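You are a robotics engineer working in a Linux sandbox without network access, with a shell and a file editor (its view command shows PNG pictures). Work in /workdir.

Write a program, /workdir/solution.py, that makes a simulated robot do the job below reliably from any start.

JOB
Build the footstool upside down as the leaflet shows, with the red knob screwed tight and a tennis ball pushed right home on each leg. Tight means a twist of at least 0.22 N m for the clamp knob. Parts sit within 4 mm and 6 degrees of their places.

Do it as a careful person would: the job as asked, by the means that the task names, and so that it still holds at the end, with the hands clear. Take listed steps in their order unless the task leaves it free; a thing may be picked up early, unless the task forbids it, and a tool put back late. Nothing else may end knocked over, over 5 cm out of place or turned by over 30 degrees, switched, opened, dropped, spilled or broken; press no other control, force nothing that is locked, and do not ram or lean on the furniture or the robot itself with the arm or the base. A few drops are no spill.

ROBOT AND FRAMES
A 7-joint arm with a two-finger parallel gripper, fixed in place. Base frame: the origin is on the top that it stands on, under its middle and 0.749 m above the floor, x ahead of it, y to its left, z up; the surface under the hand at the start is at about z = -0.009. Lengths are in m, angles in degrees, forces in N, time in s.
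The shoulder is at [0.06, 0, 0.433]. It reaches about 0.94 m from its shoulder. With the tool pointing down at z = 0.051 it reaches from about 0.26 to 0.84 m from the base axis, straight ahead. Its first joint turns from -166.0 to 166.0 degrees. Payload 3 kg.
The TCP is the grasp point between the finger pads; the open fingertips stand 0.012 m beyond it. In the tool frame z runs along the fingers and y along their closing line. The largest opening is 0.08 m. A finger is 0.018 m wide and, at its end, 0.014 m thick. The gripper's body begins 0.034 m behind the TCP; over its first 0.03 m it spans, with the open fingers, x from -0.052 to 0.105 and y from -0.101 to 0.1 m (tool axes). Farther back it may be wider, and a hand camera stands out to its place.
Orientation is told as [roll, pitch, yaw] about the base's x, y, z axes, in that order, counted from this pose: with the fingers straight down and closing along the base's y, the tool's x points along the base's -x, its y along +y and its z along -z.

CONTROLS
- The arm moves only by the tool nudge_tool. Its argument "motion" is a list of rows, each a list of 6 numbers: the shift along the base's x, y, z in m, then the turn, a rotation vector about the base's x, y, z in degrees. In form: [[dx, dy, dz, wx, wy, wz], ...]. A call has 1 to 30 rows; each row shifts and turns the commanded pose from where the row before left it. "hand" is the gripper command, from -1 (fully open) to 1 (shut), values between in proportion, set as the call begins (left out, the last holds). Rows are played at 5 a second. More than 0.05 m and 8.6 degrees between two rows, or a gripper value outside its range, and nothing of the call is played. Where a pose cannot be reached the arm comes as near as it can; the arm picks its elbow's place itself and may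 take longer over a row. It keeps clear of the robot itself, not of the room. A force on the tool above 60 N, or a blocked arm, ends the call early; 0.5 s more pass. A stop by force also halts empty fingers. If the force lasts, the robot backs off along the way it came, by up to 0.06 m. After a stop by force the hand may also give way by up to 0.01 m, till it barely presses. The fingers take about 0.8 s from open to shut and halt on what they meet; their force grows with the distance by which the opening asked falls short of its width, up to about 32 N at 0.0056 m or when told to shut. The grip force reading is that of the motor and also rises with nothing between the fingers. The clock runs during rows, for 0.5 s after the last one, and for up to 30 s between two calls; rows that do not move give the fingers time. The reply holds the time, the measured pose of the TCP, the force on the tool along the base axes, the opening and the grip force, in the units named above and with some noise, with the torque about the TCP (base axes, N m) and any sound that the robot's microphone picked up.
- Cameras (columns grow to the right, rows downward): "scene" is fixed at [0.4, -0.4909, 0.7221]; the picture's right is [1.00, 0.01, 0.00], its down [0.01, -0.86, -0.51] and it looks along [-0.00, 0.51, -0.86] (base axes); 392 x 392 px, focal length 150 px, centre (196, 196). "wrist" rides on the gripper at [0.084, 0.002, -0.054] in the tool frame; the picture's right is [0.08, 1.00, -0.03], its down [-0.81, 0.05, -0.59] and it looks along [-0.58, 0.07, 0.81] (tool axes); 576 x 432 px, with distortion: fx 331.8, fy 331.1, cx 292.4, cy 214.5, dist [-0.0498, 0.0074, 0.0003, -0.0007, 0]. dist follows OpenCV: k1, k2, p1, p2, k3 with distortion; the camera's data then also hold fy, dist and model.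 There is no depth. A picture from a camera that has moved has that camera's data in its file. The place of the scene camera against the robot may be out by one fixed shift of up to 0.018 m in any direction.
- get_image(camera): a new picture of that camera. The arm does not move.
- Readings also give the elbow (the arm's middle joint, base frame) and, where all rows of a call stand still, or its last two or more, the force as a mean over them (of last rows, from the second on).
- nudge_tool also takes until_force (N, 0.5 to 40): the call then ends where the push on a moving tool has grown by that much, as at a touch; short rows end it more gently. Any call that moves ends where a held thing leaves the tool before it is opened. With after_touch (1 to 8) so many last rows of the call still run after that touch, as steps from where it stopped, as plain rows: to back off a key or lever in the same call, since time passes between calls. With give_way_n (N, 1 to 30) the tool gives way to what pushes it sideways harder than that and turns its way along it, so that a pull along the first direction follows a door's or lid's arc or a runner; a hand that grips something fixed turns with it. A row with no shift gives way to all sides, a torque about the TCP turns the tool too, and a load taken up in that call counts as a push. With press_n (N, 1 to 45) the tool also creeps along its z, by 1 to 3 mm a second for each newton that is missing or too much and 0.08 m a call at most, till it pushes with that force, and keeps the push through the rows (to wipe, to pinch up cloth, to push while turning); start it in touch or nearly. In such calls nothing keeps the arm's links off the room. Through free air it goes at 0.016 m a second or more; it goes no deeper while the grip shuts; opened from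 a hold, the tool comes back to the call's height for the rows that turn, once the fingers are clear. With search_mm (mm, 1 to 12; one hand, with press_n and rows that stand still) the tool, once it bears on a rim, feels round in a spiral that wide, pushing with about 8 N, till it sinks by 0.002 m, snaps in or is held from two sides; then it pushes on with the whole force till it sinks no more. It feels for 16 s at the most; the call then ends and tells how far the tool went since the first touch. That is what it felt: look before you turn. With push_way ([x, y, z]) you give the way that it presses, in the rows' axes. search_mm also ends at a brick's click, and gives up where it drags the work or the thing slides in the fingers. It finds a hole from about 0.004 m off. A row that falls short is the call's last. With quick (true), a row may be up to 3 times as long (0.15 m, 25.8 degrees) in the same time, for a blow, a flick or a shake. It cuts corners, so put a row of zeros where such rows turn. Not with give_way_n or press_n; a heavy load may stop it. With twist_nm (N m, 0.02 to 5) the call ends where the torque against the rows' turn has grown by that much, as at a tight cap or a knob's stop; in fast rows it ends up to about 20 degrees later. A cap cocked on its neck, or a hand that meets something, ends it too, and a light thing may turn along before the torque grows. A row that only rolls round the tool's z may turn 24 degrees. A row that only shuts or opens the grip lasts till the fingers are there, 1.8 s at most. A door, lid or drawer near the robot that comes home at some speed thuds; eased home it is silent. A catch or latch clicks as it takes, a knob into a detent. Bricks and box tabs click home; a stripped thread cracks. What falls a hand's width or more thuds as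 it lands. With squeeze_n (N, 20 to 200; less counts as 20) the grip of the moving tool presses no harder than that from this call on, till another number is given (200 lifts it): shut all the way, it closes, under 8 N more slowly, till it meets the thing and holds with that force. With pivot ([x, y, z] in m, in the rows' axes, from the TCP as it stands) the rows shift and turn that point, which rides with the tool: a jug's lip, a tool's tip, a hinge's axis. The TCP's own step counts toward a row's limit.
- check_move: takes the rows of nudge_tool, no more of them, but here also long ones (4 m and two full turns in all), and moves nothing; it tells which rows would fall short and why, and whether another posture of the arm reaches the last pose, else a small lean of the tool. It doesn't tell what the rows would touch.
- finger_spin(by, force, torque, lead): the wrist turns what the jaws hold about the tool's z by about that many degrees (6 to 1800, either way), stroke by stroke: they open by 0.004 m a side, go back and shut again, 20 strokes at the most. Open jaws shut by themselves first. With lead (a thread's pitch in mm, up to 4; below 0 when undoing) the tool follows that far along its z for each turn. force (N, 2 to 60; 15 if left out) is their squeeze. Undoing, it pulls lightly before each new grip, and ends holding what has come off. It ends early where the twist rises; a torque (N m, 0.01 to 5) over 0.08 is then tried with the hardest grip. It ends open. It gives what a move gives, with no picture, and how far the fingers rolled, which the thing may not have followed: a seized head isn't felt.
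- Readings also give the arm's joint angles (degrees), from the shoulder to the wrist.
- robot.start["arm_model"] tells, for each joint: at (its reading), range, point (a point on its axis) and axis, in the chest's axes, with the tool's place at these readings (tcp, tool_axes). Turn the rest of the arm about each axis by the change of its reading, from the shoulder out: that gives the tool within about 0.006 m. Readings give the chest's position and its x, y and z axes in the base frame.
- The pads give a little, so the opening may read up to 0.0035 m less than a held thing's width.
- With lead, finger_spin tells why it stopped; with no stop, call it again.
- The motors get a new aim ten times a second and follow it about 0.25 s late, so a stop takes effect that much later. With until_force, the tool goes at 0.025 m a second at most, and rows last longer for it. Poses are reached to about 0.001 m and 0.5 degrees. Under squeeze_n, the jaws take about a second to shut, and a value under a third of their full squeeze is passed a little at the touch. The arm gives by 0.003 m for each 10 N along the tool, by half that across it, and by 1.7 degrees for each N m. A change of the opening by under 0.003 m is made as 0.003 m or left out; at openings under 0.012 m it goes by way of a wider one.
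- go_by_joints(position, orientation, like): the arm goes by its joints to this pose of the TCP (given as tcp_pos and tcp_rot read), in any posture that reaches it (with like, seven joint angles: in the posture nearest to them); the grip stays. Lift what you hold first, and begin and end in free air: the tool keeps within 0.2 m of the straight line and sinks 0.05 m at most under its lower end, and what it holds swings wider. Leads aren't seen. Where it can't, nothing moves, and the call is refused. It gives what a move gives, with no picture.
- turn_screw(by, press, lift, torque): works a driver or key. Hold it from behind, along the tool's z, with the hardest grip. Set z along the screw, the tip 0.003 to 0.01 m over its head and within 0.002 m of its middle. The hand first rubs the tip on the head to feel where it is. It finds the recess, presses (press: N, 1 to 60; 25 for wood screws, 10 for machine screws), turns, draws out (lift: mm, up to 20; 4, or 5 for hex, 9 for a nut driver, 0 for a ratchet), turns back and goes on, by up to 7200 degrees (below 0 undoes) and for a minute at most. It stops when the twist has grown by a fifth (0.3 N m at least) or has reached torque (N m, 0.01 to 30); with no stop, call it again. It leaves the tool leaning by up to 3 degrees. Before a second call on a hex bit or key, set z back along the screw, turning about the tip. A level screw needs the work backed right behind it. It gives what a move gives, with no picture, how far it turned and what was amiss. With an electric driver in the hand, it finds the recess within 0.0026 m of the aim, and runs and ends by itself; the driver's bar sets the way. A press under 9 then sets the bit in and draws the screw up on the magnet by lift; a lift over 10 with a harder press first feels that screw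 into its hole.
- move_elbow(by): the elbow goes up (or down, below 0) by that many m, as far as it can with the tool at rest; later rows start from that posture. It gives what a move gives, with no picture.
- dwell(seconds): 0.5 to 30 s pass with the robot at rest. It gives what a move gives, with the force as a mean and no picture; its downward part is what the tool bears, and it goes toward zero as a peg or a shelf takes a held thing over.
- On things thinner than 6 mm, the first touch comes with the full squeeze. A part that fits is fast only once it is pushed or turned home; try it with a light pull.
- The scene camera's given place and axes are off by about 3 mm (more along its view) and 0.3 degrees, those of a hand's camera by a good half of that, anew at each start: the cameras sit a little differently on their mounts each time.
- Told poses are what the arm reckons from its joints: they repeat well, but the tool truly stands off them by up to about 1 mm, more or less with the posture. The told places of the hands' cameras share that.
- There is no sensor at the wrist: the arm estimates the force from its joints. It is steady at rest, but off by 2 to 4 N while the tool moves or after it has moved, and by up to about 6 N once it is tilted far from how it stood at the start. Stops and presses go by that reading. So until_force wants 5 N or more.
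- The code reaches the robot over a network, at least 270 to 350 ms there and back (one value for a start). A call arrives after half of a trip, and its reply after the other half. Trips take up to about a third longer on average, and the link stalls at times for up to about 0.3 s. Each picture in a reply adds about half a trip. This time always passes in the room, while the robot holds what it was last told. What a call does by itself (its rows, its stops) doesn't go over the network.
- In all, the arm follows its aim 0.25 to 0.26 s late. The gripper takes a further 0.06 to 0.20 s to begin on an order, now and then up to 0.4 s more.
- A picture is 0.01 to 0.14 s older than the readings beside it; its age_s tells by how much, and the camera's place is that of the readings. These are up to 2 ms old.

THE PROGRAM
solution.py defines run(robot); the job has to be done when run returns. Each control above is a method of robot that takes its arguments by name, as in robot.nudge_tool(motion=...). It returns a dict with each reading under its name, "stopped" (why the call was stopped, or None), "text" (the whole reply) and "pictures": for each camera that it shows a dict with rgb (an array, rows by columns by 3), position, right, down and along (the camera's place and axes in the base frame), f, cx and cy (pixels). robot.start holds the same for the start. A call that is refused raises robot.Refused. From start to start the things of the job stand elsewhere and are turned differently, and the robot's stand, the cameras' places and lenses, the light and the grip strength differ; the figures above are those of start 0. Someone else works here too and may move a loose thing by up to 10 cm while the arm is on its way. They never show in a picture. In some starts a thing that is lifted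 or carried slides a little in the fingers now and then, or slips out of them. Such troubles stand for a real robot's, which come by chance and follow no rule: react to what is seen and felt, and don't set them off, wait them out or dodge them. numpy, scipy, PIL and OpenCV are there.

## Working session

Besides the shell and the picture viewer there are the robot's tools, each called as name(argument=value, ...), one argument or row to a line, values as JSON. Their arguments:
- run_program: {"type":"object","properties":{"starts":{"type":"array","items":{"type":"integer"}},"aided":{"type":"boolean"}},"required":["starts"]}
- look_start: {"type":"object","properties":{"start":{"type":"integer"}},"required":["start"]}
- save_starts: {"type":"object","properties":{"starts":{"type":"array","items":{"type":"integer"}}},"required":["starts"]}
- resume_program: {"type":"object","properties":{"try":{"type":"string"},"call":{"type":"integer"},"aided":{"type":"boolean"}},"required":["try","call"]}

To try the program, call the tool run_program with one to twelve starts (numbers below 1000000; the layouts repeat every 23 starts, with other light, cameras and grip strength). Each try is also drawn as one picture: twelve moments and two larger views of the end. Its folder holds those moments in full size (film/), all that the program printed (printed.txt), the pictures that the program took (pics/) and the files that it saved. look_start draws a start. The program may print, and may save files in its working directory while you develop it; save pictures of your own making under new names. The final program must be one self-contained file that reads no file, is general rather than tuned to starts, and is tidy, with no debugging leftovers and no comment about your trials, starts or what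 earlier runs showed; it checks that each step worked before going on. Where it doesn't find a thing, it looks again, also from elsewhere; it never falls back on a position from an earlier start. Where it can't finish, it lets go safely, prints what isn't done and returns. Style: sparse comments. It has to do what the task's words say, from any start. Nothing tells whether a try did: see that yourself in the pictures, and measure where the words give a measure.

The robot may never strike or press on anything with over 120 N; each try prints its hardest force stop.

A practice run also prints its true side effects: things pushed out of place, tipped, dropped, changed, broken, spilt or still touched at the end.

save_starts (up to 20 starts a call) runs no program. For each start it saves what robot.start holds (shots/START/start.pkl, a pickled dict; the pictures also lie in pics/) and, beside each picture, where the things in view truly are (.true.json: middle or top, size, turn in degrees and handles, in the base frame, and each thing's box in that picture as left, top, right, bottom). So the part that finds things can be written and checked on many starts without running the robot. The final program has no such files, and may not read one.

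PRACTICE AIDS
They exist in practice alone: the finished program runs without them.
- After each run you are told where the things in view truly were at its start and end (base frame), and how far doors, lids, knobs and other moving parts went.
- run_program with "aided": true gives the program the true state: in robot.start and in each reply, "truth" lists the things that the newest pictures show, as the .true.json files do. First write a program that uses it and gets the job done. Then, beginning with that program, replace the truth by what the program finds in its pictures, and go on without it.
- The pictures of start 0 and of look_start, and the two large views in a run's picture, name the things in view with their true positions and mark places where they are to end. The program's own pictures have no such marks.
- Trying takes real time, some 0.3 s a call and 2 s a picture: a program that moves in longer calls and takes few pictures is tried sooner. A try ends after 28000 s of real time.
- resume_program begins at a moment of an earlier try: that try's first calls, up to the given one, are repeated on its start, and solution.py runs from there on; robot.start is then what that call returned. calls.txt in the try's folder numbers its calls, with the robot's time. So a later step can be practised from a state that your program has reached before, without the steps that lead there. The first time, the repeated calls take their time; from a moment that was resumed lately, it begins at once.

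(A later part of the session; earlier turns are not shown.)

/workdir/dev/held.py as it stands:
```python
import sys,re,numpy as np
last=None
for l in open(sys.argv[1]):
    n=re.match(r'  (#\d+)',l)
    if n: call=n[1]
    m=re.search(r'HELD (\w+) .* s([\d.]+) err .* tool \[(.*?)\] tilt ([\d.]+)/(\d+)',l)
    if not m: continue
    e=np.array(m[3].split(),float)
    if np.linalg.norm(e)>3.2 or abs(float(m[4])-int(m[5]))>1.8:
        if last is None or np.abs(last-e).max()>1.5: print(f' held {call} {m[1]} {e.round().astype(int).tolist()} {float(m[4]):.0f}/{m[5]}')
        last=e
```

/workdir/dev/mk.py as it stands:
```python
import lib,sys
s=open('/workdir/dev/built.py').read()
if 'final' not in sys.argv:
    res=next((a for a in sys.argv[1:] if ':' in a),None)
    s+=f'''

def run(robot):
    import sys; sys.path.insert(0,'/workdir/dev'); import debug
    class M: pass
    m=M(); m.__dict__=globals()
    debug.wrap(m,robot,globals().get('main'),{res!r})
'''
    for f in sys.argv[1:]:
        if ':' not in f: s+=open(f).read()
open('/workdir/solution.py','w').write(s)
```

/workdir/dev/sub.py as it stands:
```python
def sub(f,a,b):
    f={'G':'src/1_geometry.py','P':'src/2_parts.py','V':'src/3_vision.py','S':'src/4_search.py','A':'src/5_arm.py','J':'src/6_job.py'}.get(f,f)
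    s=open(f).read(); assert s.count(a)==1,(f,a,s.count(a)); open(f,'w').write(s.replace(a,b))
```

```bash
cd /workdir/dev; cat src/5_arm.py; cat debug.py
```

```text
# ---------------------------------------------------------------- the arm's postures and ways

SHOULDER = np.array([0.06, 0.0, 0.433])
UPPER, CRANK, FORE, WRIST, TOOL = 0.316, 0.0825, 0.384, 0.088, 0.207
LIMITS = np.array([[-164, 164], [-99, 99], [-164, 164], [34, 174], [-164, 164], [-33, 179], [-209, 119]], float)
TWISTS = np.array([0, *np.outer([8, 18, 30, 45, 60, 75, 90, 105], [1, -1]).ravel()])
FINGERTIP, PALM, WIDE = 0.012, 0.034, 0.08


def outward(p):
    return unit(at_height(p - SHOULDER, 0))


def forward(q):
    """TCP, tool axes, and the centres of balls that cover the forearm and the elbow."""
    upper = turn(2, q[..., 0]) @ turn(1, q[..., 1]) @ turn(2, q[..., 2])
    fore = upper @ turn(1, q[..., 3])
    hand = fore @ turn(2, q[..., 4]) @ turn(1, q[..., 5])
    elbow = SHOULDER + upper @ [CRANK, 0, UPPER]
    wrist = elbow + fore @ [-CRANK, 0, FORE]
    links = [wrist - d * fore[..., 2] for d in (0, 0.2, 0.26, 0.32)]
    links += [wrist - d * fore[..., 2] + 0.07 * hand[..., 1] for d in (0, 0.07, 0.14)]
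    links += [elbow + d * fore[..., 1] for d in (-0.05, 0.05)]
    return wrist + hand @ [-WRIST, 0, TOOL], hand @ turn(2, q[..., 6]), np.stack(links, -2)


def inverse(tcp, tool, twist):
    """Joint angles for a pose, and how far the elbow swings out, with the wrist set `twist` round the tool's axis."""
    def angle(u, v, axis):
        return np.degrees(np.arctan2(dot(np.cross(u, v), axis), dot(u, v)))

    def lean(own, other, length):
        return np.arccos((own ** 2 + reach ** 2 - other ** 2) / (2 * own * reach)) + np.arctan2(CRANK, length)

    z = tool[..., 2]
    hub = tcp - TOOL * z - SHOULDER
    a, b = np.hypot(UPPER, CRANK), np.hypot(FORE, CRANK)
    twist = np.radians(twist)[..., None]
    pin = unit(np.cross(z, np.cross(np.cross(UP, hub), z)))
    pin = np.cos(twist) * pin + np.sin(twist) * np.cross(z, pin)
    wrist = hub + WRIST * np.cross(pin, z)
    reach, line = np.clip(norm(wrist), 0.1, a + b - 1e-6)[..., None], unit(wrist)
    left = unit(np.cross(UP, line))
    over = np.cross(line, left)
    leans = lean(a, b, UPPER), -lean(b, a, FORE)
    u, v, w = (dot(pin, axis)[..., None] for axis in (over, left, line))
    swivel = np.arctan2(u, v) + np.arcsin(np.clip(w / np.tan(leans[1]) / np.hypot(u, v), -1, 1))
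    hinge = np.cos(swivel) * left + np.sin(swivel) * over
    upper, fore = (np.cos(x) * line + np.sin(x) * np.cross(line, hinge) for x in leans)
    first = unit(np.cross(UP, upper) + 1e-9 * hinge)
    first *= np.sign(dot(first, hinge))[..., None]
    return np.stack([angle(np.array([0.0, 1.0, 0.0]), first, UP), angle(UP, upper, first), angle(first, hinge, upper),
                     angle(upper, fore, hinge) % 360, angle(hinge, pin, fore), angle(fore, z, pin),
                     (angle(pin, tool[..., 1], z) + 225) % 360 - 225], -1), np.degrees(swivel[..., 0])


# Balls (x, y, z, radius) in the tool frame that cover the gripper's body and its camera.
BODY = np.array([(x, y, -0.049, 0.015) for x in (-0.01, 0.01) for y in np.linspace(-0.087, 0.087, 9)]
                + [(0, y, -0.08, 0.032) for y in np.linspace(-0.075, 0.075, 5)]
                + [(0.093, 0, -0.068, 0.03), (0.065, 0, -0.1, 0.025)]
                + [(-0.035, y, -0.085, 0.025) for y in (-0.05, 0, 0.05)]
                + [(0, 0, z, 0.052) for z in (-0.13, -0.18, -0.24)])


def body_clearance(tcp, tools, obstacles):
    centres = tcp[:, None] + BODY[:, :3] @ np.swapaxes(tools, 1, 2)
    return np.min([(distance(centres) - BODY[:, 3]).min(1) for distance in obstacles], 0)


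def fingertips(gap):
    return block([-0.009, 0.009], [-gap / 2 - 0.012, gap / 2 + 0.012], [FINGERTIP])


def depth(points, tools):
    """How far below the TCP these points of the tool frame reach."""
    return -(tools[:, 2] @ points.T).min(1)


def hand_shape(gap, held=None):
    """Balls that cover the whole hand and what it holds."""
    finger = ((0.007, 0.003, 0.009), (0.01, -0.012, 0.011), (0.014, -0.027, 0.013))
    balls = [(0, side * (gap / 2 + y), z, r) for side in (-1, 1) for y, z, r in finger]
    for a, b, r in RODS[held.kind] if held else ():
        balls += [(*p, r) for p in held.place(np.linspace(a, b, 1 + int(norm(b - a) / 0.02)))]
    return np.vstack([BODY, balls])


def rod(a, b, radius):
    def distance(p):
        along = np.clip((p - a) @ (b - a) / max(dot(b - a, b - a), 1e-9), 0, 1)
        return norm(p - a - along[..., None] * (b - a)) - radius
    return distance


def box(centre, half, rot=np.eye(3)):
    def distance(p):
        d = np.abs((p - centre) @ rot) - half
        return norm(np.maximum(d, 0)) + np.minimum(d.max(-1), 0)
    return distance


def ground(z):
    return lambda p: p[..., 2] - z


def drum(top, radius):
    return lambda p: np.maximum(apart(p, top) - radius, p[..., 2] - top[2])


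def solids(thing):
    """Distance functions of a thing as an obstacle."""
    if thing.kind == 'leaflet':
        return [box(thing.place([0, -0.019, 0.128]), [0.215, 0.01, 0.155], thing.rot @ turn(0, -30)),
                box(thing.place([0, 0.04, 0.08]), [0.18, 0.055, 0.08], thing.rot)]
    if thing.kind in HOLDERS:
        return [drum(thing.p + UP * HOLDERS[thing.kind][0], HOLDERS[thing.kind][1])]
    rods = [rod(thing.place(a), thing.place(b), r) for a, b, r in RODS[thing.kind]]
    return rods + [drum(thing.middle, SEAT_RADIUS * thing.scale)] * (thing.kind == 'seat')


STAND = [drum(at_height(SHOULDER, 0.5), 0.1), drum(np.array([-0.165, 0.175, 2.0]), 0.04),
         box([-0.025, 0.04, 0.05], [0.178, 0.178, 0.05])]


def clearance(q, shape, obstacles):
    tcp, tool, links = forward(q)
    centres = np.concatenate([tcp[..., None, :] + shape[:, :3] @ np.swapaxes(tool, -1, -2), links], -2)
    radii = np.append(shape[:, 3], np.full(links.shape[-2], 0.06))
    return np.min([(distance(centres) - radii).min(-1) for distance in obstacles], 0)


def postures(ways, tools, shape, obstacles, now, room=0.0):
    """For each way (TCP places under one attitude) the cost of its best posture, and that posture at its first place."""
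    tcp = ways[:, None] + np.zeros((len(TWISTS), 1, 1))
    tool = np.broadcast_to(tools[:, None, None], tcp.shape + (3,))
    q, swivel = inverse(tcp, tool, TWISTS[:, None])
    swivel = np.abs(swivel).max(2)
    reached, axes, _ = forward(q)
    slack = np.minimum(q - LIMITS[:, 0], LIMITS[:, 1] - q).min((2, 3))
    ok = (norm(reached - tcp).max(2) < 5e-4) & (np.abs(axes - tool).max((2, 3, 4)) < 4e-3) & (slack > 1.5)
    ok &= np.abs(np.diff(q, axis=2)).max((2, 3), initial=0) < 45
    ok &= swivel < 50
    clear = np.full(ok.shape, -1.0)
    clear[ok] = clearance(q[ok], shape, obstacles).min(-1) - room
    cost = swivel / 10 + np.abs(TWISTS) / 100 + np.maximum(12 - slack, 0) / 2 + np.maximum(0.02 - clear, 0) * 600
    cost += np.abs(q[:, :, 0] - now).max(-1) / 100
    cost[clear < -0.002] = np.inf
    return cost.min(1), q[np.arange(len(q)), cost.argmin(1), 0]


def route(start, goal, shape, obstacles):
    """Postures to pass through: the direct way if it is clear, else the lowest detour that is; None if none is."""
    def crowding(a, b):
        share = np.linspace(0, 1, 40)
        clear = clearance(a + share[:, None] * (b - a), shape, obstacles)
        wanted = np.minimum(0.029, np.minimum(clear[0] + 0.1 * share, clear[-1] + 0.1 * (1 - share))) - 0.004
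        return np.inf if clear.min() < min(clear[0], clear[-1], 0.008) - 0.004 else 2000 * np.max(wanted - clear, initial=0)

    def ascents(q):
        tcp, tool, _ = forward(q)
        lifted = tcp + np.outer([0.025, 0.05, 0.08, 0.12, 0.17, 0.23], UP)
        cost, vias = postures(lifted[:, None], np.tile(tool, (6, 1, 1)), shape, obstacles, q)
        ways = [[q]] + [[q, via] for via in vias[np.isfinite(cost)]]
        high = np.array([heading(tcp - SHOULDER), -5, 0, 115, 0, 70, q[6]])
        ways += [ways[-1] + [via] for via in (ways[-1][-1] - 12 * np.eye(7)[1], (ways[-1][-1] + high) / 2, high)]
        heights = [forward(np.array(way))[0][:, 2].max() for way in ways]
        return [(0.3 * len(way) + 30 * z * z + sum(map(crowding, way, way[1:])) / 4, way) for way, z in zip(ways, heights)]

    least, stops = np.inf, None
    for (up, first), (down, last) in sorted(product(ascents(start), ascents(goal)), key=lambda pair: pair[0][0] + pair[1][0]):
        cost = up + down + (up + down < least and crowding(first[-1], last[-1]))
        if cost < least:
            least, stops = cost, first + last[::-1]
    return stops and [q for a, b in zip(stops, stops[1:]) for q in stretches(a, b)]


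def stretches(a, b):
    """Splits a move by joints into parts that each keep near the straight line, so that the arm takes no other way."""
    path = forward(np.linspace(a, b, 9))[0]
    if norm(path - np.linspace(path[0], path[-1], 9)).max() < 0.045:
        return [b]
    return stretches(a, (a + b) / 2) + stretches((a + b) / 2, b)


# ---------------------------------------------------------------- the robot

class Setback(Exception):
    """A step did not work; it may be tried again."""


class Arm:
    def __init__(self, robot):
        self.robot = robot
        self.mount = np.zeros(6)
        self.snapped = False
        self.read(robot.start)
        self.aim = self.tcp, self.tool  # the commanded pose, from which rows count
        first = self.view()
        self.camera = (first.eye - self.tcp) @ self.tool
        self.sight = unit(first.told_axes @ [0, -0.1, 1]) @ self.tool

    def read(self, reply):
        self.reply = reply
        self.tcp = np.array(reply['tcp_pos'], float)
        self.tool = Rotation.from_euler('xyz', reply['tcp_rot'], degrees=True).as_matrix() @ DOWN
        self.q = np.array(reply['joint angles'], float)
        self.gap = reply['finger_gap']
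        self.load = reply['wrist_force'][2]
        self.snapped |= 'snap' in reply.get('text', '')

    def call(self, control, aim, **arguments):
        """Returns why the call was stopped, if it was."""
        try:
            self.read(getattr(self.robot, control)(**arguments))
        except self.robot.Refused as refusal:
            raise Setback(f'{control} was refused: {refusal}') from refusal
        arrived = norm(self.tcp - aim[0]) < 0.0016 and np.abs(self.tool - aim[1]).max() < 0.012
        self.aim = aim if arrived and not self.reply['stopped'] else (self.tcp, self.tool)
        return self.reply['stopped']

    def view(self):
        picture = self.robot.get_image(camera='wrist')['pictures']['wrist']
        return View(picture, self.tcp, self.tool, self.gap, self.mount)

    def move(self, tcp, tool=None, step=0.02, turn_step=6.0, **options):
        tool = self.aim[1] if tool is None else tool
        way = np.append(tcp - self.aim[0], turned(self.aim[1], tool))
        rows = int(np.clip(np.ceil(max(norm(way[:3]) / step, norm(way[3:]) / turn_step)), 1, 30))
        return self.call('nudge_tool', (tcp, tool), motion=[(way / rows).tolist()] * rows, **options)

    def rise(self, height, **options):
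        return self.move(self.aim[0] + height * UP, **options)

    def settle(self, tcp, tool):
        for _ in range(2):
            if norm(tcp - self.aim[0]) > 0.0003 or np.abs(tool - self.aim[1]).max() > 0.002:
                self.move(tcp, tool)

    def hold_still(self, rows, **options):
        return self.call('nudge_tool', self.aim, motion=[[0.0] * 6] * rows, **options)

    def open(self, gap):
        if abs(gap - self.gap) > 0.002:
            self.hold_still(1, hand=float(1 - 2 * min(gap, WIDE) / WIDE), squeeze_n=200)

    def shut(self, squeeze=200):
        self.hold_still(1, hand=1.0, squeeze_n=squeeze)

    def press(self, force, rows=8):
        return self.hold_still(rows, press_n=force, push_way=[0, 0, -1])

    def go(self, q):
        tcp, tool, _ = forward(q)
        orientation = Rotation.from_matrix(tool @ DOWN).as_euler('xyz', degrees=True)
        return self.call('go_by_joints', (tcp, tool), position=tcp.tolist(), orientation=orientation.tolist(), like=q.tolist())

    def glide(self, q):
        """The same way as `go`, but slowly."""
        tcp, tool, _ = forward(np.linspace(self.q, q, 21))
        rows = 20 * max(norm(np.diff(tcp, axis=0)).max() / 0.018, norm(turned(tool[:-1], tool[1:])).max() / 6)
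        for part in np.array_split(np.linspace(self.q, q, int(rows) + 2)[1:], int(rows) // 20 + 1):
            tcp, tool = (np.concatenate([[now], later]) for now, later in zip(self.aim, forward(part)))
            motion = np.hstack([np.diff(tcp, axis=0), turned(tool[:-1], tool[1:])])
            stopped = self.call('nudge_tool', (tcp[-1], tool[-1]), motion=motion.tolist())
            if not stopped and np.abs(self.q - part[-1])[3:].max() > 6:
                with suppress(Setback):
                    stopped = self.go(part[-1])
            if stopped:
                return stopped
        return None
"""dev only: wraps the built program with logging"""
import pickle,traceback,time,numpy as np
def wrap(B,robot,main=None,resume=None):
    np.set_printoptions(precision=1,suppress=True,linewidth=200)
    f=open('log.txt','w'); state=dict(truth=robot.start.get('truth',[]),n=0); views=[]
    def log(*a): print(*a,file=f,flush=True)
    def short(v):
        if isinstance(v,list) and v and isinstance(v[0],list): return f'{len(v)}x{np.sum(v,0)*[1e3,1e3,1e3,1,1,1]}'
        return np.round(v,3).tolist()
    class R:
        Refused=robot.Refused; start=robot.start
        def __getattr__(s,name):
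            def call(**k):
                r=getattr(robot,name)(**k); state['n']+=1
                if 'truth' in r: state['truth']=r['truth']
                if name!='get_image':
                    ex={a:b for a,b in r.items() if a not in ('t','tcp_pos','tcp_rot','wrist_force','wrist_torque','finger_gap','grasp_force','stopped','text','pictures','truth','joint angles','elbow','chest position','chest axes','arm_model') and 'allow' not in a and 'stopped' not in a and 'mean' not in a and 'stops so' not in a}
                    arg=np.round(k['like']).astype(int) if 'like' in k else ' '.join(f'{a[:5]}={short(b)}' for a,b in k.items() if a!='push_way')
                    log(f"  #{state['n']} {name[:5]}",arg,'->',f"t{r['t']:.0f}",np.array(r['tcp_pos'])*1e3,np.array(r['tcp_rot']),'F',np.array(r['wrist_force']),'Tz',r['wrist_torque'][2],'gap',round(r['finger_gap']*1e3,1),(r['stopped'] or '').replace('the force on the tool ','').replace('stopped in ','').replace('changed by as much as was asked','touch')[:45].split('touch')[0],str(list(ex.values()))[:110] if ex else '')
                return r
            return call
    def kind(t): return t['name'].split()[-1]
    def true(th):
        T=[t for t in state['truth'] if kind(t)==th.kind]
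        if not T: return 'no truth'
        mid=th.place([0,0,.066]) if th.kind=='seat' else th.middle+(th.kind=='ball')*.0013*th.axis
        t=min(T,key=lambda t:np.linalg.norm(t['centre']-mid)); e=(mid-t['centre'])*1e3
        return f"err {e} tool {e@job.arm.tool} tilt {th.tilt:.1f}/{t['tilt']} yaw {B.heading(th.rot[:,0]):.1f}/{t['yaw']}"
    def desc(t): return f"{t.kind} {t.p*1e3} s{t.support:.2f} {true(t)}"
    def hook(cls,name,after=None,before=None):
        old=getattr(cls,name)
        def new(s,*a,**k):
            if before: before(s,*a)
            r=old(s,*a,**k)
            if after: after(s,r,*a)
            return r
        setattr(cls,name,new)
    old=B.View.__init__
    def vinit(s,picture,tcp,tool,gap,mount):
        old(s,picture,tcp,tool,gap,mount); s.n=state['n']; s.i=len(views)
        views.append(dict(n=s.n,args=({k:v for k,v in picture.items() if k!='rgb'},tcp,tool,gap),truth=state['truth'],held=job.held.__dict__.copy() if state.get('job') and job.held else None))
        log(f'  #{s.n} view {s.i}')
    B.View.__init__=vinit
    stocks=[]
    def stock(s,r,V,c,rad,*a):
        stocks.append(dict(views=[v.i for v in V],centre=c,radius=rad,seat=s.seat.__dict__.copy(),done=list(s.placed)))
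        for t in r: log(' FOUND',desc(t))
    hook(B.Job,'take_stock',stock)
    hook(B.Job,'calibrate',lambda s,r,*a:log(' CAL',desc(r),f'k {r.scale:.3f}',s.arm.mount*1e3))
    hook(B.Job,'bring',lambda s,r,*a:log(' HELD',desc(s.in_hand()),'rel',s.held.p*1e3))
    hook(B.Job,'inspect',lambda s,r,*a:log(' INSPECT',*a,round(r*1e3,1)))
    hook(B.Job,'put_down',None,lambda s,*a:log('PUTDOWN',s.held.kind))
    hook(B.Job,'fetch',lambda s,r,*a:log(' GOT',desc(r),'rel pitch',round(np.degrees(np.arctan2(s.held.axis[0],-s.held.axis[2]))),s.held.p*1e3),lambda s,*a:save())
    hook(B.Job,'track_seat',lambda s,r,*a:log(' SEAT',r,desc(s.seat)))
    hook(B.Job,'find_seat',lambda s,r,*a:log(' FINDSEAT',desc(s.seat)))
    hook(B.Job,'sink',lambda s,r,*a:r or log(' STUCK',desc(s.in_hand())))
    def lf(s,*a):
        T=[t for v in views for t in v['truth'] if 'leaflet' in t['name']]
        log(' LEAFLET',s.leaflet.p*1e3,f'{s.leaflet.support:.2f}',T and ((s.leaflet.p-T[0]['centre'])[:2]*1e3,round((B.heading(s.leaflet.rot[:,0])-T[0]['yaw']+180)%360-180)))
    hook(B.Job,'tighten',lambda s,r,*a:log('TIGHT',r,state.pop('tw',None)))
    hook(B.Job,'stroke',lambda s,r,*a:state.setdefault('tw',[]).append(round(float(r),2)))
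    hook(B.Job,'gauge',None,lf)
    hook(B.Job,'let_go',None,lambda s,*a:log(' LETGO',desc(s.in_hand())))
    saves={}
    def pack(v):
        if isinstance(v,B.Thing): return ('T',{k:np.copy(x) if isinstance(x,np.ndarray) else x for k,x in v.__dict__.items()})
        return [pack(x) for x in v] if isinstance(v,list) else v
    def unpack(v):
        if isinstance(v,tuple) and v[0]=='T': return B.Thing(**v[1])
        return [unpack(x) for x in v] if isinstance(v,list) else v
    def save(): saves[state['n']]=dict({k:pack(v) for k,v in job.__dict__.items() if k not in('arm','log','state','desc')},mount=job.arm.mount.copy())
    hook(B.Job,'fit_part',None,lambda s,*a:(save(),log('STEP',*a,f"at #{state['n']} cpu {time.process_time():.0f}")))
    def pr(*a): save(); log('PRINT',*a)
    B.print=pr
    job=B.Job(R()); state['job']=1; job.log=log; job.state=state; job.desc=desc
    if resume:
        name,n=resume.split(':'); S=pickle.load(open(f'/workdir/runs/{name}/data.pkl','rb'))['saves']; S=dict(S[max(k for k in S if k<=int(n))]); state['n']=int(n)
        job.arm.mount[:]=S.pop('mount'); job.__dict__.update({k:unpack(v) for k,v in S.items()}); B.Job.survey=B.Job.make_room=lambda s:None
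        fp=B.Job.fit_part; B.Job.fit_part=lambda s,*a:a in s.done or fp(s,*a)
    try: (main or B.Job.build)(job)
    except Exception as e: log(traceback.format_exc()); print('CRASH',repr(e))
    log('END',job.done)
    pickle.dump(dict(saves=saves,views=views,stocks=stocks,mount=job.arm.mount,seat=job.seat and job.seat.__dict__,leaflet=job.leaflet and job.leaflet.__dict__),open('data.pkl','wb'))
```

```bash
cd /workdir/dev; sed -n 1,330p src/6_job.py
```

```text
# ---------------------------------------------------------------- the job

STEPS = [('leg', i) for i in range(4)] + [('brace', 0), ('knob', 0)] + [('ball', i) for i in range(4)]
LEG_TOP = SOCKET_FLOOR + LEG_LENGTH
# Heights on the stool: where a part ends, where it begins to go on, and how far it slides on freely.
HOME = {'leg': SOCKET_FLOOR, 'brace': 0.105, 'knob': 0.12, 'ball': LEG_TOP - 0.024}
ENTRY = {'leg': SOCKET_RIM, 'brace': LEG_TOP, 'knob': ROD_TOP, 'ball': LEG_TOP + BALL_MIDDLE}
REST = dict(HOME, knob=0.127)
SLACK = {'leg': 0.014, 'brace': 0.01, 'knob': 0.0028, 'ball': 0.03}
HOVER = 0.03
GRIP_HEIGHT = {'leg': 0.133, 'brace': 0.012, 'knob': 0.02, 'ball': 0.0}
GRIP_WIDTH = {'leg': 0.018, 'brace': 0.04, 'knob': 0.031, 'ball': 0.06}
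OPENING = {kind: width + 0.02 for kind, width in GRIP_WIDTH.items()}


def between_pads(thing):
    """Shutting fingers centre a part and set it square to their closing line."""
    if thing.kind == 'ball':
        return replace(thing, p=thing.p * [1, 0, 1])
    grip, rot = thing.p - dot(thing.p, thing.axis) * thing.axis, swing(thing.axis, unit(thing.axis * [1, 0, 1]))
    return thing.moved(rot, grip * [1, 0, 1] - rot @ grip)


class Job:
    def __init__(self, robot):
        self.arm = Arm(robot)
        self.seat = self.leaflet = None
        self.loose = []
        self.holders = []
        self.clearings = []  # flat spots from which a part has been taken
        self.misses = []  # place and closing line of grips that came to nothing
        self.placed = []  # steps whose part is on the stool
        self.done = []  # steps whose part is also fast
        self.held = None  # in the tool frame

    # ---- what is where

    @property
    def table(self):
        return self.seat.p[2]

    def goal(self, kind, index, height=None):
        spot = SOCKETS[index] * (kind in ('leg', 'ball'))
        return replace(self.seat, kind=kind, p=self.seat.place(spot + UP * (HOME[kind] if height is None else height)))

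    def fixtures(self):
        return [t for t in (self.seat, self.leaflet) if t] + [self.goal(*step) for step in self.placed]

    def missing(self, kind):
        return sum(step[0] == kind and step not in self.placed for step in STEPS)

    def obstacles(self, floor=0.0, but=None):
        floor = self.table + floor if self.leaflet else LEAFLET[2] + 0.02
        things = [t for t in self.fixtures() + self.loose + self.holders if t is not but]
        return STAND + [ground(floor)] + [distance for t in things for distance in solids(t)]

    def in_hand(self):
        return self.held.moved(self.arm.tool, self.arm.tcp)

    def lose(self, thing, why):
        self.loose.insert(0, Thing(thing.kind, at_height(thing.middle, self.table + BALL_MIDDLE * (thing.kind == 'ball'))))
        raise Setback(f'the {thing.kind} {why}')

    def check_grip(self):
        if self.held and (self.arm.gap < 0.55 * GRIP_WIDTH[self.held.kind] or 'left the tool' in str(self.arm.reply['stopped'])):
            thing, self.held = self.in_hand(), None
            self.lose(thing, 'slipped out of the fingers')

    def travel(self, q):
        stops = route(self.arm.q, q, hand_shape(self.arm.gap, self.held), self.obstacles(0.015))
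        if not stops:
            raise Setback('there is no clear way')
        for stop in stops:
            stopped = self.arm.glide(stop) if self.held else self.arm.go(stop)
            self.check_grip()
            if stopped:
                raise Setback('the arm met something on its way')

    # ---- looking

    def look(self, point, distance=0.3, earlier=()):
        """A view of the point along a free line of sight, at an angle to the earlier views."""
        yaws, pitches = combinations(np.arange(0, 360, 15), np.arange(-40, 51, 10))
        tools = attitude(yaws, pitches)
        sights = tools @ self.arm.sight
        places = point - distance * sights - tools @ self.arm.camera
        shape = hand_shape(self.arm.gap, self.held)
        cost, q = postures(places[:, None], tools, shape, self.obstacles(), self.arm.q, room=0.015)
        cost += np.abs(pitches) / 10 + np.abs(between(sights, -UP) - 30) / 10
        cost += 300 * np.maximum(self.table + 0.2 - places[:, 2], 0)
        for view in earlier:
            cost += np.maximum(36 + 8 * len(earlier) - between(sights, unit(point - view.eye)), 0) / 2
        lines = point - sights[:, None] * np.linspace(0.04, distance, 14)[:, None]
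        for obstacle in self.obstacles(-1):
            if obstacle(point) > 0.02:
                cost += 8 * (obstacle(lines).min(1) < 0.02)
        if not np.isfinite(cost.min()):
            raise Setback('there is no place to look from')
        self.travel(q[cost.argmin()])
        return self.arm.view()

    def look_round(self, point, distance=0.3, count=2):
        views = []
        for _ in range(count):
            views.append(self.look(point, distance, views))
        return views

    def sweep(self, offset=0):
        """Pictures of everything within reach, from high above."""
        views = []
        for azimuth in np.linspace(-100, 100, 6)[::1 if self.arm.q[0] < 0 else -1] - offset:
            for q in ([azimuth, -28, 0, 122, 0, 100, 0], [azimuth * 0.85, -15, 0, 115, 0, 115, 0]):
                self.travel(np.array(q, float))
                views.append(self.arm.view())
        return views

    def take_stock(self, views, centre, radius, kinds=tuple(HOME), anyhow=None):
        """Brings the list of loose parts up to date and returns those that the views show."""
        seen = []
        for kind in filter(self.missing, kinds):
            found = detect(kind, views, centre, radius, self.table, self.seat.scale, self.fixtures(), kind == anyhow)
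            found = found[:self.missing(kind)]
            if kind == anyhow == 'ball':
                found = [with_hole(t, views, self.fixtures() + [f for f in found if f is not t]) for t in found]
            unseen = [t for t in self.loose if t.kind == kind and all(apart(t.middle, f.middle) > 0.02 for f in found)]
            unseen.sort(key=lambda t: (t.support == 0, -apart(t.p, centre)))
            self.loose = [t for t in self.loose if t.kind != kind] + (found + unseen)[:self.missing(kind)]
            seen += found
        return seen

    def calibrate(self, seat, views, height=0.01):
        self.arm.mount[:] = 0
        return fit(seat, views, leeway(height=height, yaw=5, scale=0.03), reach=0.01, calibrate=True)

    def survey(self):
        self.seat = self.leaflet = None
        self.arm.move(at_height(self.arm.tcp, max(self.arm.tcp[2], 0.43)), step=0.04)
        views = []
        for offset in (0, 20):
            views += self.sweep(offset)
            guesses = candidates('seat', views, SHOULDER + [0.2, 0, 0], 0.9, 0.0, 1.0)[:4]
            seat = max((self.calibrate(guess, views) for guess in guesses), key=lambda t: t.support, default=None)
            if seat and seat.support > SURE['seat']:
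                self.seat = self.calibrate(seat, views)
                balls = [t.p for t in self.take_stock(views, self.seat.p, 0.55, ('leg', 'ball')) if t.kind == 'ball']
                if balls:
                    break
        else:
            raise Setback('the seat or the balls are nowhere to be seen')
        views += self.look_round(np.median(balls, 0), 0.65)
        self.leaflet = find_leaflet(views, self.seat, np.median(balls, 0))
        self.gauge(views)
        self.holders = [Thing('cup' if t.kind == 'leg' else 'peg', at_height(t.p, self.table + TRAY_FLOOR))
                        for t in self.take_stock(views, self.seat.p, 0.55) if t.kind in ('leg', 'ball')]

    def above(self, point, rise):
        """Takes the empty hand, as upright as it gets, to a place from where it can sink to the point."""
        yaws, pitches = combinations(np.arange(0, 360, 15), np.array([0, 5, -5, 10, -10, 20, -20, 30, 40]))
        tools = self.seat.rot @ attitude(yaws, pitches)
        ways = np.tile([point + rise * UP, point], (len(tools), 1, 1))
        cost, q = postures(ways, tools, hand_shape(self.arm.gap), self.obstacles(), self.arm.q)
        cost += np.abs(pitches)
        if not np.isfinite(cost.min()):
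            raise Setback('the hand cannot get above the work')
        self.travel(q[cost.argmin()])
        self.arm.settle(ways[0, 0], tools[cost.argmin()])

    def gauge(self, views):
        """Measures the seat, and with it the camera's mount, in pictures with the wrist turned."""
        arm = self.arm
        self.above(self.seat.place(UP * (ROD_TOP + 0.03)), 0.04)
        upright, close = arm.q.copy(), []
        for roll in (100, -45, -190):
            q = np.append(upright[:6], roll)
            if clearance(q, hand_shape(WIDE), self.obstacles()) > 0.01:
                self.travel(q)
                close.append(arm.view())
        self.seat = self.calibrate(self.seat, views + close)

    def track_seat(self, view):
        """Follows the seat in a new picture and tells whether that shows it."""
        screens = self.fixtures() + [self.in_hand()] if self.held else self.fixtures()
        for yaw in (0, -5, -10, -15, 5, -20, -25):
            seat = fit(replace(self.seat, rot=self.seat.rot @ turn(2, yaw)), [view], leeway(0.003, yaw=2), screens)
            if seat.support > 0.7 and len(view.outline(seat, screens)[0]) > 30:
                self.seat = seat
                return True
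        return False

    def find_seat(self):
        """Looks for the seat round its last place; its sockets keep their numbers."""
        views = []
        for distance in (0.4, 0.45, 0.55, 0.6):
            views.append(self.look(self.seat.middle, distance, views))
            fits = []
            for guess in [self.seat] + candidates('seat', views, self.seat.p, 0.2, self.table, self.seat.scale)[:3]:
                guess = replace(guess, rot=guess.rot @ turn(2, -90 * np.round(heading(guess.rot[:, 0] @ self.seat.rot) / 90)))
                rot = guess.rot @ self.seat.rot.T
                built = [self.goal(*step).moved(rot, guess.p - rot @ self.seat.p) for step in self.placed]
                fits.append(fit(guess, views, leeway(yaw=5), built, reach=0.008))
            seat = max(fits, key=lambda t: t.support)
            if len(views) > 1 and seat.support > 0.55:
                self.seat = seat
                return
        raise Setback('the seat is not to be seen')

    def find(self, kind):
        """A loose part of that kind as it lies now, and the views that show it. One that got lost comes first."""
        parts = [t for t in self.loose if t.kind == kind]
        parts.sort(key=lambda t: (t.support > 0, apart(t.p, SHOULDER) + len(self.missed(t))))
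        place = parts[0].middle if parts else self.seat.middle

        def search(views, centre, radius):
            found = self.take_stock(views, centre, radius + 0.09 * (kind == 'brace'), anyhow=kind)
            found = [t for t in found if t.kind == kind and all(apart(t.middle, other.middle) > 0.015 for other in parts[1:])]
            return sorted(found, key=lambda t: apart(t.middle, centre))

        for distance, count, radius in ((0.3, 2, 0.14), (0.45, 3, 0.3), (None, None, 0.75)):
            views = self.look_round(place, distance, count) if distance else self.sweep()
            for thing in search(views, place, radius)[:2]:
                if count == 2 and thing.tilt < 5 and apart(thing.middle, place) < 0.05:
                    return thing, views
                closer = self.look_round(thing.middle, 0.28, 3) + views[:count or 0]
                for confirmed in search(closer, thing.middle, 0.14):
                    return confirmed, closer
        self.loose = [t for t in self.loose if t not in parts[:1]]
        raise Setback(f'the {kind} is nowhere to be seen')

    def inspect(self, kind, index):
        """How far a part stands above its place on the stool. If it is not there, it counts as loose again."""
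        views = [self.arm.view()]
        for again in (True, False):
            if not any(map(self.track_seat, views)):
                self.find_seat()
            goal = self.goal(kind, index)
            others = [self.seat] + [self.goal(*step) for step in self.placed if step != (kind, index) and step[0] != 'brace']
            seen = fit(goal, views, leeway(0.001, 0.004, lean=1.5 * (kind == 'leg'), yaw=kind == 'brace'), others, 0.008)
            if seen.support > (0.65 if again else 0.45) and norm(seen.p - goal.p) < (0.003 if again else 0.02):
                return seen.p[2] - goal.p[2]
            if again:
                views = self.look_round(goal.middle, 0.3, 3)
        self.placed.remove((kind, index))
        return self.lose(goal, 'is not in its place')

    # ---- taking a part

    def missed(self, thing):
        return [line for place, line in self.misses if apart(place, thing.middle) < 0.01]

    def plan_placing(self, held, index):
        """Cost and posture for holding a part above its entry, from where it can sink to its place."""
        kind = held.kind
        goal = self.goal(kind, index, 0.0)
        tools = goal.rot @ turn(2, np.arange(0, 360, 90 if kind == 'brace' else 10)) @ held.rot.T
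        heights = np.linspace(ENTRY[kind] + HOVER, REST[kind], 3)
        ways = goal.place(np.outer(heights, UP)) - (tools @ held.p)[:, None]
        cost, q = postures(ways, tools, hand_shape(OPENING[kind]), self.obstacles(), self.arm.q)
        return cost.min(), q[cost.argmin()]

    def grips(self, thing, short):
        """TCP places and tool axes with which the fingers get round a part."""
        kind, lying = thing.kind, thing.tilt > 15
        frame, yaws, pitches = turn(2, heading(outward(thing.p))), np.arange(0, 360, 15), np.arange(-160, 161, 10)
        heights = [GRIP_HEIGHT[kind]]
        if kind == 'brace':
            frame, yaws, pitches = thing.rot, np.arange(0, 360, 90), np.arange(-12, 13, 3)
        elif lying and kind != 'ball':
            frame = swing(UP, thing.axis) @ turn(2, heading(thing.axis))
            heights = [0.135, 0.115, 0.095] if kind == 'leg' else [0.013]
        heights, yaws, pitches = combinations(heights, yaws, pitches)
        tools = frame @ attitude(yaws, pitches)
        tcp = thing.place(np.outer(heights, UP)) + short * unit(SHOULDER - thing.p) - 0.002 * (kind == 'ball') * tools[:, :, 2]
        lift = np.maximum(thing.hull[:, 2].min() + depth(fingertips(OPENING[kind]), tools) - tcp[:, 2], 0) * (kind != 'brace')
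        tcp[:, 2] += lift
        ok = (lift < 0.007) & (between(tools[:, :, 2], -UP) < 66)
        ok &= np.abs(tools[:, :, 1] @ thing.axis) < 0.85
        ok &= body_clearance(tcp, tools, [ground(self.table + 0.008), *solids(thing)]) > 0
        return tcp[ok], tools[ok]

    def plan_grip(self, thing, index):
        """Posture before the approach, TCP place and tool axes of the best grip."""
        kind = thing.kind
        for short in (0, 0.005, 0.009):
            tcp, tools = self.grips(thing, short)
            back = tools[:, :, 2] * (0.08 if kind == 'ball' else 0.06)
            ways = np.stack([tcp - back, tcp - back / 2, tcp, tcp + 0.06 * UP], 1)
            cost, q = postures(ways, tools, hand_shape(OPENING[kind]), self.obstacles(-0.02, thing), self.arm.q)
            axes = thing.axis @ tools
            cost += between(axes, -UP) * np.where(axes[:, 0] < 0, 0.5, 0.3) * (3 if kind == 'brace' else 1)
            cost += 200 * np.abs(tools[:, 2, 1]) ** 3 + sum(8 * (tools[:, :, 1] @ line) ** 2 for line in self.missed(thing))
            judged = np.zeros(len(cost), bool)
            while np.isfinite(cost).any():
                i = cost.argmin()
                if judged[i]:
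                    return q[i], tcp[i], tools[i]
                alike = ~judged & (between(axes, axes[i]) < 2)
                cost[alike] += min(self.plan_placing(thing.moved(tools[i].T, -tcp[i] @ tools[i]), index)[0], 50)
                judged |= alike
        self.misses.append((thing.middle, UP))
        if apart(thing.p, SHOULDER) > 0.8:
            self.draw_tray(thing)
        raise Setback(f'the {kind} cannot be gripped where it is')

    def drag(self, grip, shift):
        """Slides what it finds at that grip point over the table."""
        arm = self.arm
        self.above(grip, 0.08)
        arm.open(0.055)
        arm.move(grip, step=0.005, until_force=8)
        arm.shut()
        caught = arm.gap > 0.008
        if caught:
            arm.move(arm.tcp + shift, step=0.003)
        arm.open(0.055)
        arm.rise(0.08)
        return caught

    def draw_tray(self, thing):
        """Draws the tray of a part that is out of reach a little nearer, by an empty peg."""
        near = [t for t in self.holders + self.loose if apart(t.p, thing.p) < 0.2]
        shift = -0.025 * outward(thing.p)
        for peg in sorted(near, key=lambda t: apart(t.p, SHOULDER)):
            empty = peg.kind == 'peg' and all(apart(peg.p, t.p) > 0.04 for t in self.loose)
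            if empty and self.drag(peg.p + UP * (FINGERTIP + 0.003), shift):
                for t in near:
                    t.p = t.p + shift
                return

    def make_room(self):
        """Slides the seat a little outward if the arm cannot stand upright over its middle."""
```

```bash
cd /workdir/dev; sed -n 331,600p src/6_job.py
```

```text
        shift = min(0.325 - apart(self.seat.p, SHOULDER), 0.04) * outward(self.seat.p)
        if dot(shift, outward(self.seat.p)) > 0.01:
            socket = max(self.seat.place(SOCKETS + UP * (SOCKET_RIM - 0.01)), key=lambda p: apart(p, SHOULDER))
            if self.drag(socket, shift):
                self.seat = replace(self.seat, p=self.seat.p + shift)
            self.find_seat()

    def fetch(self, kind, index):
        """Picks up a part of that kind and returns it as it lay."""
        arm = self.arm
        arm.open(WIDE)
        thing, views = self.find(kind)
        q, tcp, tool = self.plan_grip(thing, index)
        self.misses.append((thing.middle, tool[:, 1]))
        arm.open(OPENING[kind])
        self.travel(q)
        others = [t for t in self.fixtures() + self.loose + self.holders if t is not thing]
        lean = 3 * (kind != 'ball') if thing.tilt > 5 else 1.5 * (kind == 'leg')
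        views.append(arm.view())
        fine = fit(thing, views, leeway(0.005, 0.002, lean, yaw=3 if kind == 'brace' else lean), others)
        if fit(fine, views[-1:], leeway(0.0007, 0.0007), others, reach=0.002).support < 0.4:
            raise Setback(f'the {kind} has been moved')
        tcp, tool = fine.place((tcp - thing.p) @ thing.rot / thing.scale), tool
        if kind == 'brace':
            tool = fine.rot @ thing.rot.T @ tool
        ahead = tool[:, 2]
        arm.settle(tcp - ahead * dot(tcp - arm.tcp, ahead), tool)
        arm.move(tcp + 0.002 * (kind == 'brace') * ahead, tool, step=0.004, until_force=8)
        if dot(tcp - arm.tcp, ahead) > {'leg': 0.012, 'ball': 0.009}.get(kind, 0.006):
            raise Setback(f'something is in the way of the fingers at the {kind}')
        arm.shut(20 if kind == 'ball' else 200)
        if abs(arm.gap - GRIP_WIDTH[kind] * thing.scale) > 0.004:
            arm.open(OPENING[kind])
            raise Setback(f'the fingers missed the {kind}')
        self.loose.remove(thing)
        self.misses.pop()
        if kind in ('brace', 'knob') and thing.tilt < 3 and thing.p[2] < self.table + 2 * TRAY_FLOOR:
            self.clearings.append(thing.p)
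        self.held = between_pads(fine.moved(arm.tool.T, -arm.tcp @ arm.tool))
        arm.rise(0.065, step=0.01)
        self.check_grip()
        return fine

    def put_down(self):
        """Sets the held part down on a clear spot, as nearly upright as the hand allows."""
        arm, held = self.arm, self.held
        spots = self.seat.place(circle(0.085, SEAT_TOP, 4)) if held.kind == 'leg' else np.array(self.clearings)
        if not len(spots):
            spots = at_height(arm.tcp, self.table)[None]
        which, yaws, pitches = combinations(np.arange(len(spots)), np.arange(0, 360, 20), np.arange(-100, 91, 10))
        tools = attitude(yaws, pitches + np.degrees(np.arctan2(held.axis[0], -held.axis[2])) % 10)
        tcp = spots[which] - tools @ held.middle
        tcp[:, 2] = spots[which, 2] + depth(np.vstack([held.hull, fingertips(arm.gap)]), tools)
        ok = body_clearance(tcp, tools, [ground(self.table + 0.008)]) > 0
        tcp, tools = tcp[ok], tools[ok]
        ways = np.stack([tcp + 0.05 * UP, tcp + 0.004 * UP, tcp - 0.05 * tools[:, :, 2]], 1)
        cost, q = postures(ways, tools, hand_shape(OPENING[held.kind], held), self.obstacles(-0.02), arm.q)
        best = np.argmin(cost + between(tools @ held.axis, UP) + 100 * np.abs(apart(tcp, SHOULDER) - 0.5) ** 2)
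        if not np.isfinite(cost[best]):
            raise Setback(f'there is no room to set the {held.kind} down')
        self.travel(q[best])
        arm.move(tcp[best] - 0.008 * UP, tools[best], step=0.0025, until_force=6)
        self.check_grip()
        self.loose.insert(0, replace(self.in_hand(), support=0.0))
        self.let_go()
        arm.move(ways[best, 2], step=0.01)

    # ---- fitting a part

    def bring(self, index):
        for trusting in (False, True):
            cost, q = self.plan_placing(self.held, index)
            if not np.isfinite(cost):
                raise Setback(f'the {self.held.kind} cannot be brought to its place')
            self.travel(q)
            before = self.seat
            if not self.track_seat(self.arm.view()) and not trusting:
                self.find_seat()
            elif apart(before.p, self.seat.p) < 0.01:
                return

    def line_up(self, index, offset):
        """Holds the part upright just above its entry, shifted across and along the closing line."""
        arm, thing = self.arm, self.in_hand()
        goal = self.goal(thing.kind, index, ENTRY[thing.kind] + 0.015)
        tool = swing(thing.axis, UP) @ arm.tool
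        if thing.kind == 'brace':
            tool = turn(2, 45 - (heading(thing.rot[:, 0] @ goal.rot) + 45) % 90) @ tool
        tcp = goal.p - tool @ self.held.p + np.dot(offset, [np.cross(tool[:, 1], UP), tool[:, 1]])
        if tcp[2] > arm.tcp[2]:
            arm.rise(tcp[2] - arm.tcp[2] + 0.003, step=0.01)
        arm.settle(tcp, tool)
        self.check_grip()

    def sink(self, index):
        """Lowers the part till it bears on something and tells whether that is where it should."""
        arm, kind = self.arm, self.held.kind

        def short():
            self.check_grip()
            return self.in_hand().p[2] - self.goal(kind, index, REST[kind]).p[2]

        for _ in range(5):
            before = short()
            if not arm.rise(-before - 0.008, step=0.0025, until_force=8) and short() < -0.0065:
                raise Setback(f'the {kind} found nothing to bear on')
            if short() > SLACK[kind]:
                arm.press(12)
            if not SLACK[kind] < short() < before - 0.002:
                break
        return short() <= SLACK[kind]

    def let_go(self):
        self.arm.open(OPENING[self.held.kind])
        self.held = None

    def withdraw(self):
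        self.arm.move(at_height(self.arm.tcp, max(self.table + 0.25, self.arm.tcp[2] + 0.03)))

    def insert(self, kind, index):
        """Takes a part, turning it upright first if need be, and slides it to its place."""
        for _ in range(4):
            lying = not self.held and self.fetch(kind, index).tilt > 15
            if not (lying and kind == 'knob') and np.isfinite(self.plan_placing(self.held, index)[0]):
                break
            self.put_down()
        else:
            raise Setback(f'the {kind} cannot be turned upright')
        self.bring(index)
        self.arm.snapped = False
        offsets = [(0, 0), (4, 0), (-4, 0), (0, 3), (0, -3), (8, 0), (-8, 0), (12, 0), (-12, 0), (16, 0), (-16, 0)]
        for offset in offsets[:{'knob': 5, 'brace': 7}.get(kind)]:
            self.line_up(index, np.array(offset) / 1000)
            if self.sink(index):
                self.let_go()
                self.placed.append((kind, index))
                self.withdraw()
                return
        self.line_up(index, (0, 0))
        self.put_down()
        raise Setback(f'the {kind} did not go on')

    def spin_knob(self):
        """Runs the knob down by its top, where the hand can turn above the legs."""
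        arm = self.arm
        spot = self.seat.place(UP * LEG_TOP) - UP * (PALM - 0.003)
        arm.open(OPENING['knob'])
        self.above(spot, 0.06)
        for _ in range(6):
            arm.settle(spot, swing(arm.tool[:, 2], -UP) @ arm.tool)
            if arm.call('finger_spin', arm.aim, by=540, force=20, torque=0.2, lead=0.1):
                break
        arm.open(OPENING['knob'])
        self.withdraw()

    def tighten(self, least):
        """Short strokes between the legs, pressing down so that the seat stays, till the twist reaches `least`."""
        arm = self.arm
        grip = UP * (HOME['knob'] + GRIP_HEIGHT['knob'])
        grips = attitude(np.arange(4) * 90 + 8, np.zeros(4))
        ways = np.tile(self.seat.place([grip + 0.06 * UP, grip]), (4, 1, 1))
        cost, q = postures(ways, self.seat.rot @ grips, hand_shape(arm.gap), self.obstacles(), arm.q, room=-0.01)
        best = np.argmin(cost + 100 * (q[:, 6] > LIMITS[6, 1] - 25))
        self.travel(q[best])
        for _ in range(7):
            arm.settle(self.seat.place(grip), self.seat.rot @ grips[best])
            twist = self.stroke()
            if twist > least:
                break
            self.track_seat(arm.view())
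        self.withdraw()
        return twist > least

    def stroke(self):
        """Turns the knob a little and returns the twist that this took."""
        arm, twists = self.arm, []
        arm.shut()
        while len(twists) < 8 and abs(arm.gap - GRIP_WIDTH['knob']) < 0.005:
            arm.call('nudge_tool', arm.aim, motion=[[0, 0, 0, 0, 0, -2]], press_n=8)
            twists.append(arm.reply['wrist_torque'][2])
        arm.open(OPENING['knob'])
        if len(twists) < 8:
            raise Setback('the fingers have no hold on the knob')
        return np.mean(twists[2:]) - arm.reply['wrist_torque'][2]

    def screw_knob(self):
        for least in (0.45, 0.4, 0.35, 0.3, 0.25):
            self.spin_knob()
            if self.inspect('knob', 0) < 0.004 and self.tighten(least):
                return
        raise Setback('the knob does not get tight')

    def press_ball(self, index):
        """Pushes on the ball with shut fingers, harder and harder, till it snaps home."""
        arm = self.arm
        top = self.goal('ball', index).place(UP * BALL_RADIUS)
        arm.shut()
        if between(arm.tool[:, 2], -UP) > 5 or apart(arm.tcp, top) > 0.02:
            self.above(top + FINGERTIP * UP, 0.06)
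        corner = np.array([np.clip(-0.05 * arm.tool[2, 0], -0.008, 0.008), 0, FINGERTIP])
        tcp = top - arm.tool @ corner
        arm.settle(at_height(tcp, arm.tcp[2]), arm.tool)
        arm.move(tcp - 0.004 * UP, step=0.004, until_force=8)
        for _ in range(12):
            if arm.load > (15 if arm.snapped else 50) or arm.rise(-min(0.006, (56 - arm.load) / 3500), step=0.003):
                break
        self.withdraw()
        if self.inspect('ball', index) > 0.003 and not arm.snapped:
            raise Setback('the ball is not home')

    def fit_part(self, kind, index):
        if (kind, index) not in self.placed:
            self.insert(kind, index)
        self.inspect(kind, index)
        if kind == 'knob':
            self.screw_knob()
        if kind == 'ball':
            self.press_ball(index)
        self.done.append((kind, index))

    # ---- the whole job

    def persist(self, tries, action, *arguments):
        """Tries an action again after each setback and tells whether it worked in the end."""
        for _ in range(tries):
            try:
                action(*arguments)
                return True
            except Setback as setback:
                print(f'Setback: {setback}.')
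                with suppress(Setback):
                    self.back_off()
        return False

    def back_off(self):
        arm = self.arm
        if self.held:
            self.withdraw()
            self.check_grip()
        else:
            arm.move(arm.tcp + 0.06 * unit(0.3 * UP - arm.tool[:, 2]))

    def build(self):
        if self.persist(3, self.survey):
            self.persist(2, self.make_room)
            for step in STEPS:
                if not self.persist(8, self.fit_part, *step):
                    break
        if self.held and not self.persist(2, self.put_down) and self.held:
            self.arm.move(at_height(self.arm.tcp, self.table), step=0.01, until_force=6)
            self.let_go()
        self.withdraw()
        left = [f'{kind} {index + 1}' if kind in ('leg', 'ball') else kind for kind, index in STEPS[len(self.done):]]
        print(f'Not done: {", ".join(left)}.' if left else 'The footstool is built.')


def run(robot):
    Job(robot).build()
```

```bash
cd /workdir/dev; python3 - <<'E'
from sub import sub
sub('J','''        return self.seat.p[2]

''','''        return self.seat.p[2] if self.seat else 0.0

''')
E
python3 mk.py final; wc /workdir/solution.py; cat ev.py; cat sm.sh
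```

```text
 1398  8187 66677 /workdir/solution.py
import sys,re,glob
for f in sorted(glob.glob(f'/workdir/runs/{sys.argv[1]}*/log.txt')):
    out=[]; n=0
    for l in open(f):
        m=re.match(r'  #(\d+)',l)
        if m: n=m[1]
        s=None
        if l.startswith('DROP'): s='DROP '+re.sub(r"[(),']|\.\d*",'',' '.join(l.split()[1:]))
        elif l.startswith('PUTDOWN'): s='putdown'
        elif l.startswith('PRINT'): s=l[6:].replace('Setback: ','').strip()[:70]
        elif l.startswith('TIGHT'): s=l.strip()
        elif l.startswith(' GOT'):
            m=re.search(r'GOT (\w+) .* tilt ([\d.]+)/(\d+) .* rel pitch (-?\d+)',l) or re.search(r'GOT (\w+) .*()() rel pitch (-?\d+)',l)
            if abs(int(m[4]))>10 or float(m[2] or 0)>5 or int(m[3] or 0)>5: s=f'got {m[1]} tilt {m[2]}/{m[3]} pitch {m[4]}'
        elif 'STUCK' in l: s='stuck'
        elif 'FINDSEAT' in l: s='findseat'
        elif 'left the tool' in l: s='REAL SLIP'
        elif 'passed its limit' in l: s='FORCE '+re.search(r'at (\d+) N',l)[1]
        elif 'blocked' in l: s='BLOCKED'
        elif 'short by' in l: s='short'
        elif 'Error' in l: s=l.strip()[:150]
        if s and 'slipped' not in s:
            if out and out[-1][1]==s: out[-1][2]+=1
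            else: out.append([n,s,1])
    print('==',f[14:-8],'; '.join(f"#{n} {s}{f' x{c}'*(c>1)}" for n,s,c in out))
#!/bin/bash
for d in /workdir/runs/$1_start*; do echo "== $(basename $d) $(grep END $d/log.txt | grep -o '(' | wc -l) done; stuck $(grep -c STUCK $d/log.txt) findseat $(grep -c FINDSEAT $d/log.txt) short $(grep -c 'short by' $d/log.txt)" $(grep TIGHT $d/log.txt); grep -E "PRINT [SN]|PUTDOWN|left the t|passed its limit|blocked|Error|thud|crack" $d/log.txt | sed -E 's/^  (#[0-9]+) .* -> (t[0-9]+ \[[^]]*\]).* gap/ \1 \2/' | cut -c1-130 | uniq -c | sed 's/^ *1 //' | head -${2:-12}; python3 /workdir/dev/held.py $d/log.txt | head -6; done
```

run_program(
  starts=[23],
)

```text
start 23: the program ran to its end; ended at 1165 s after 585 calls; force stops 0; side effects: none; picture: runs/030_start23/film.png
truly, at the start (base frame, m): footstool leg middle [0.622, 0.117, 0.07], turned -122.0 degrees; footstool leg middle [0.162, -0.327, 0.07], turned 3.0 degrees; footstool leg middle [0.553, 0.06, 0.07], turned 29.0 degrees; footstool leg middle [0.134, -0.416, 0.07], turned -45.0 degrees; cross brace middle [0.042, -0.302, 0.002], turned -37.0 degrees; tennis ball middle [0.549, 0.154, 0.024], turned -107.0 degrees; tennis ball middle [0.488, 0.082, 0.024], turned -140.0 degrees; tennis ball middle [0.477, 0.214, 0.024], turned -16.0 degrees; tennis ball middle [0.416, 0.142, 0.024], turned 2.0 degrees; clamp knob middle [0.235, -0.367, 0.002], turned 16.0 degrees; tennis ball tray middle [0.508, 0.127, 0.005], turned -130.0 degrees
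truly, at the end (base frame, m): footstool leg middle [0.432, -0.161, 0.089], turned 171.0 degrees; footstool leg middle [0.406, -0.042, 0.089], turned 15.0 degrees; footstool leg middle [0.313, -0.188, 0.089], turned 1.0 degrees; footstool leg middle [0.287, -0.068, 0.089], turned 16.0 degrees; cross brace middle [0.359, -0.115, 0.101], turned 12.0 degrees; tennis ball middle [0.433, -0.161, 0.14], turned -124.0 degrees; tennis ball middle [0.287, -0.068, 0.14], turned 173.0 degrees; tennis ball middle [0.313, -0.187, 0.14], turned -146.0 degrees; tennis ball middle [0.407, -0.042, 0.14], turned -15.0 degrees; clamp knob middle [0.359, -0.115, 0.119], turned 38.0 degrees; footstool seat middle [0.359, -0.115, 0.055], turned -168.0 degrees; footstool leaflet middle [0.701, -0.032, 0.118], turned -132.0 degrees; tennis ball tray middle [0.508, 0.127, 0.005], turned -130.0 degrees
The footstool is built.
```

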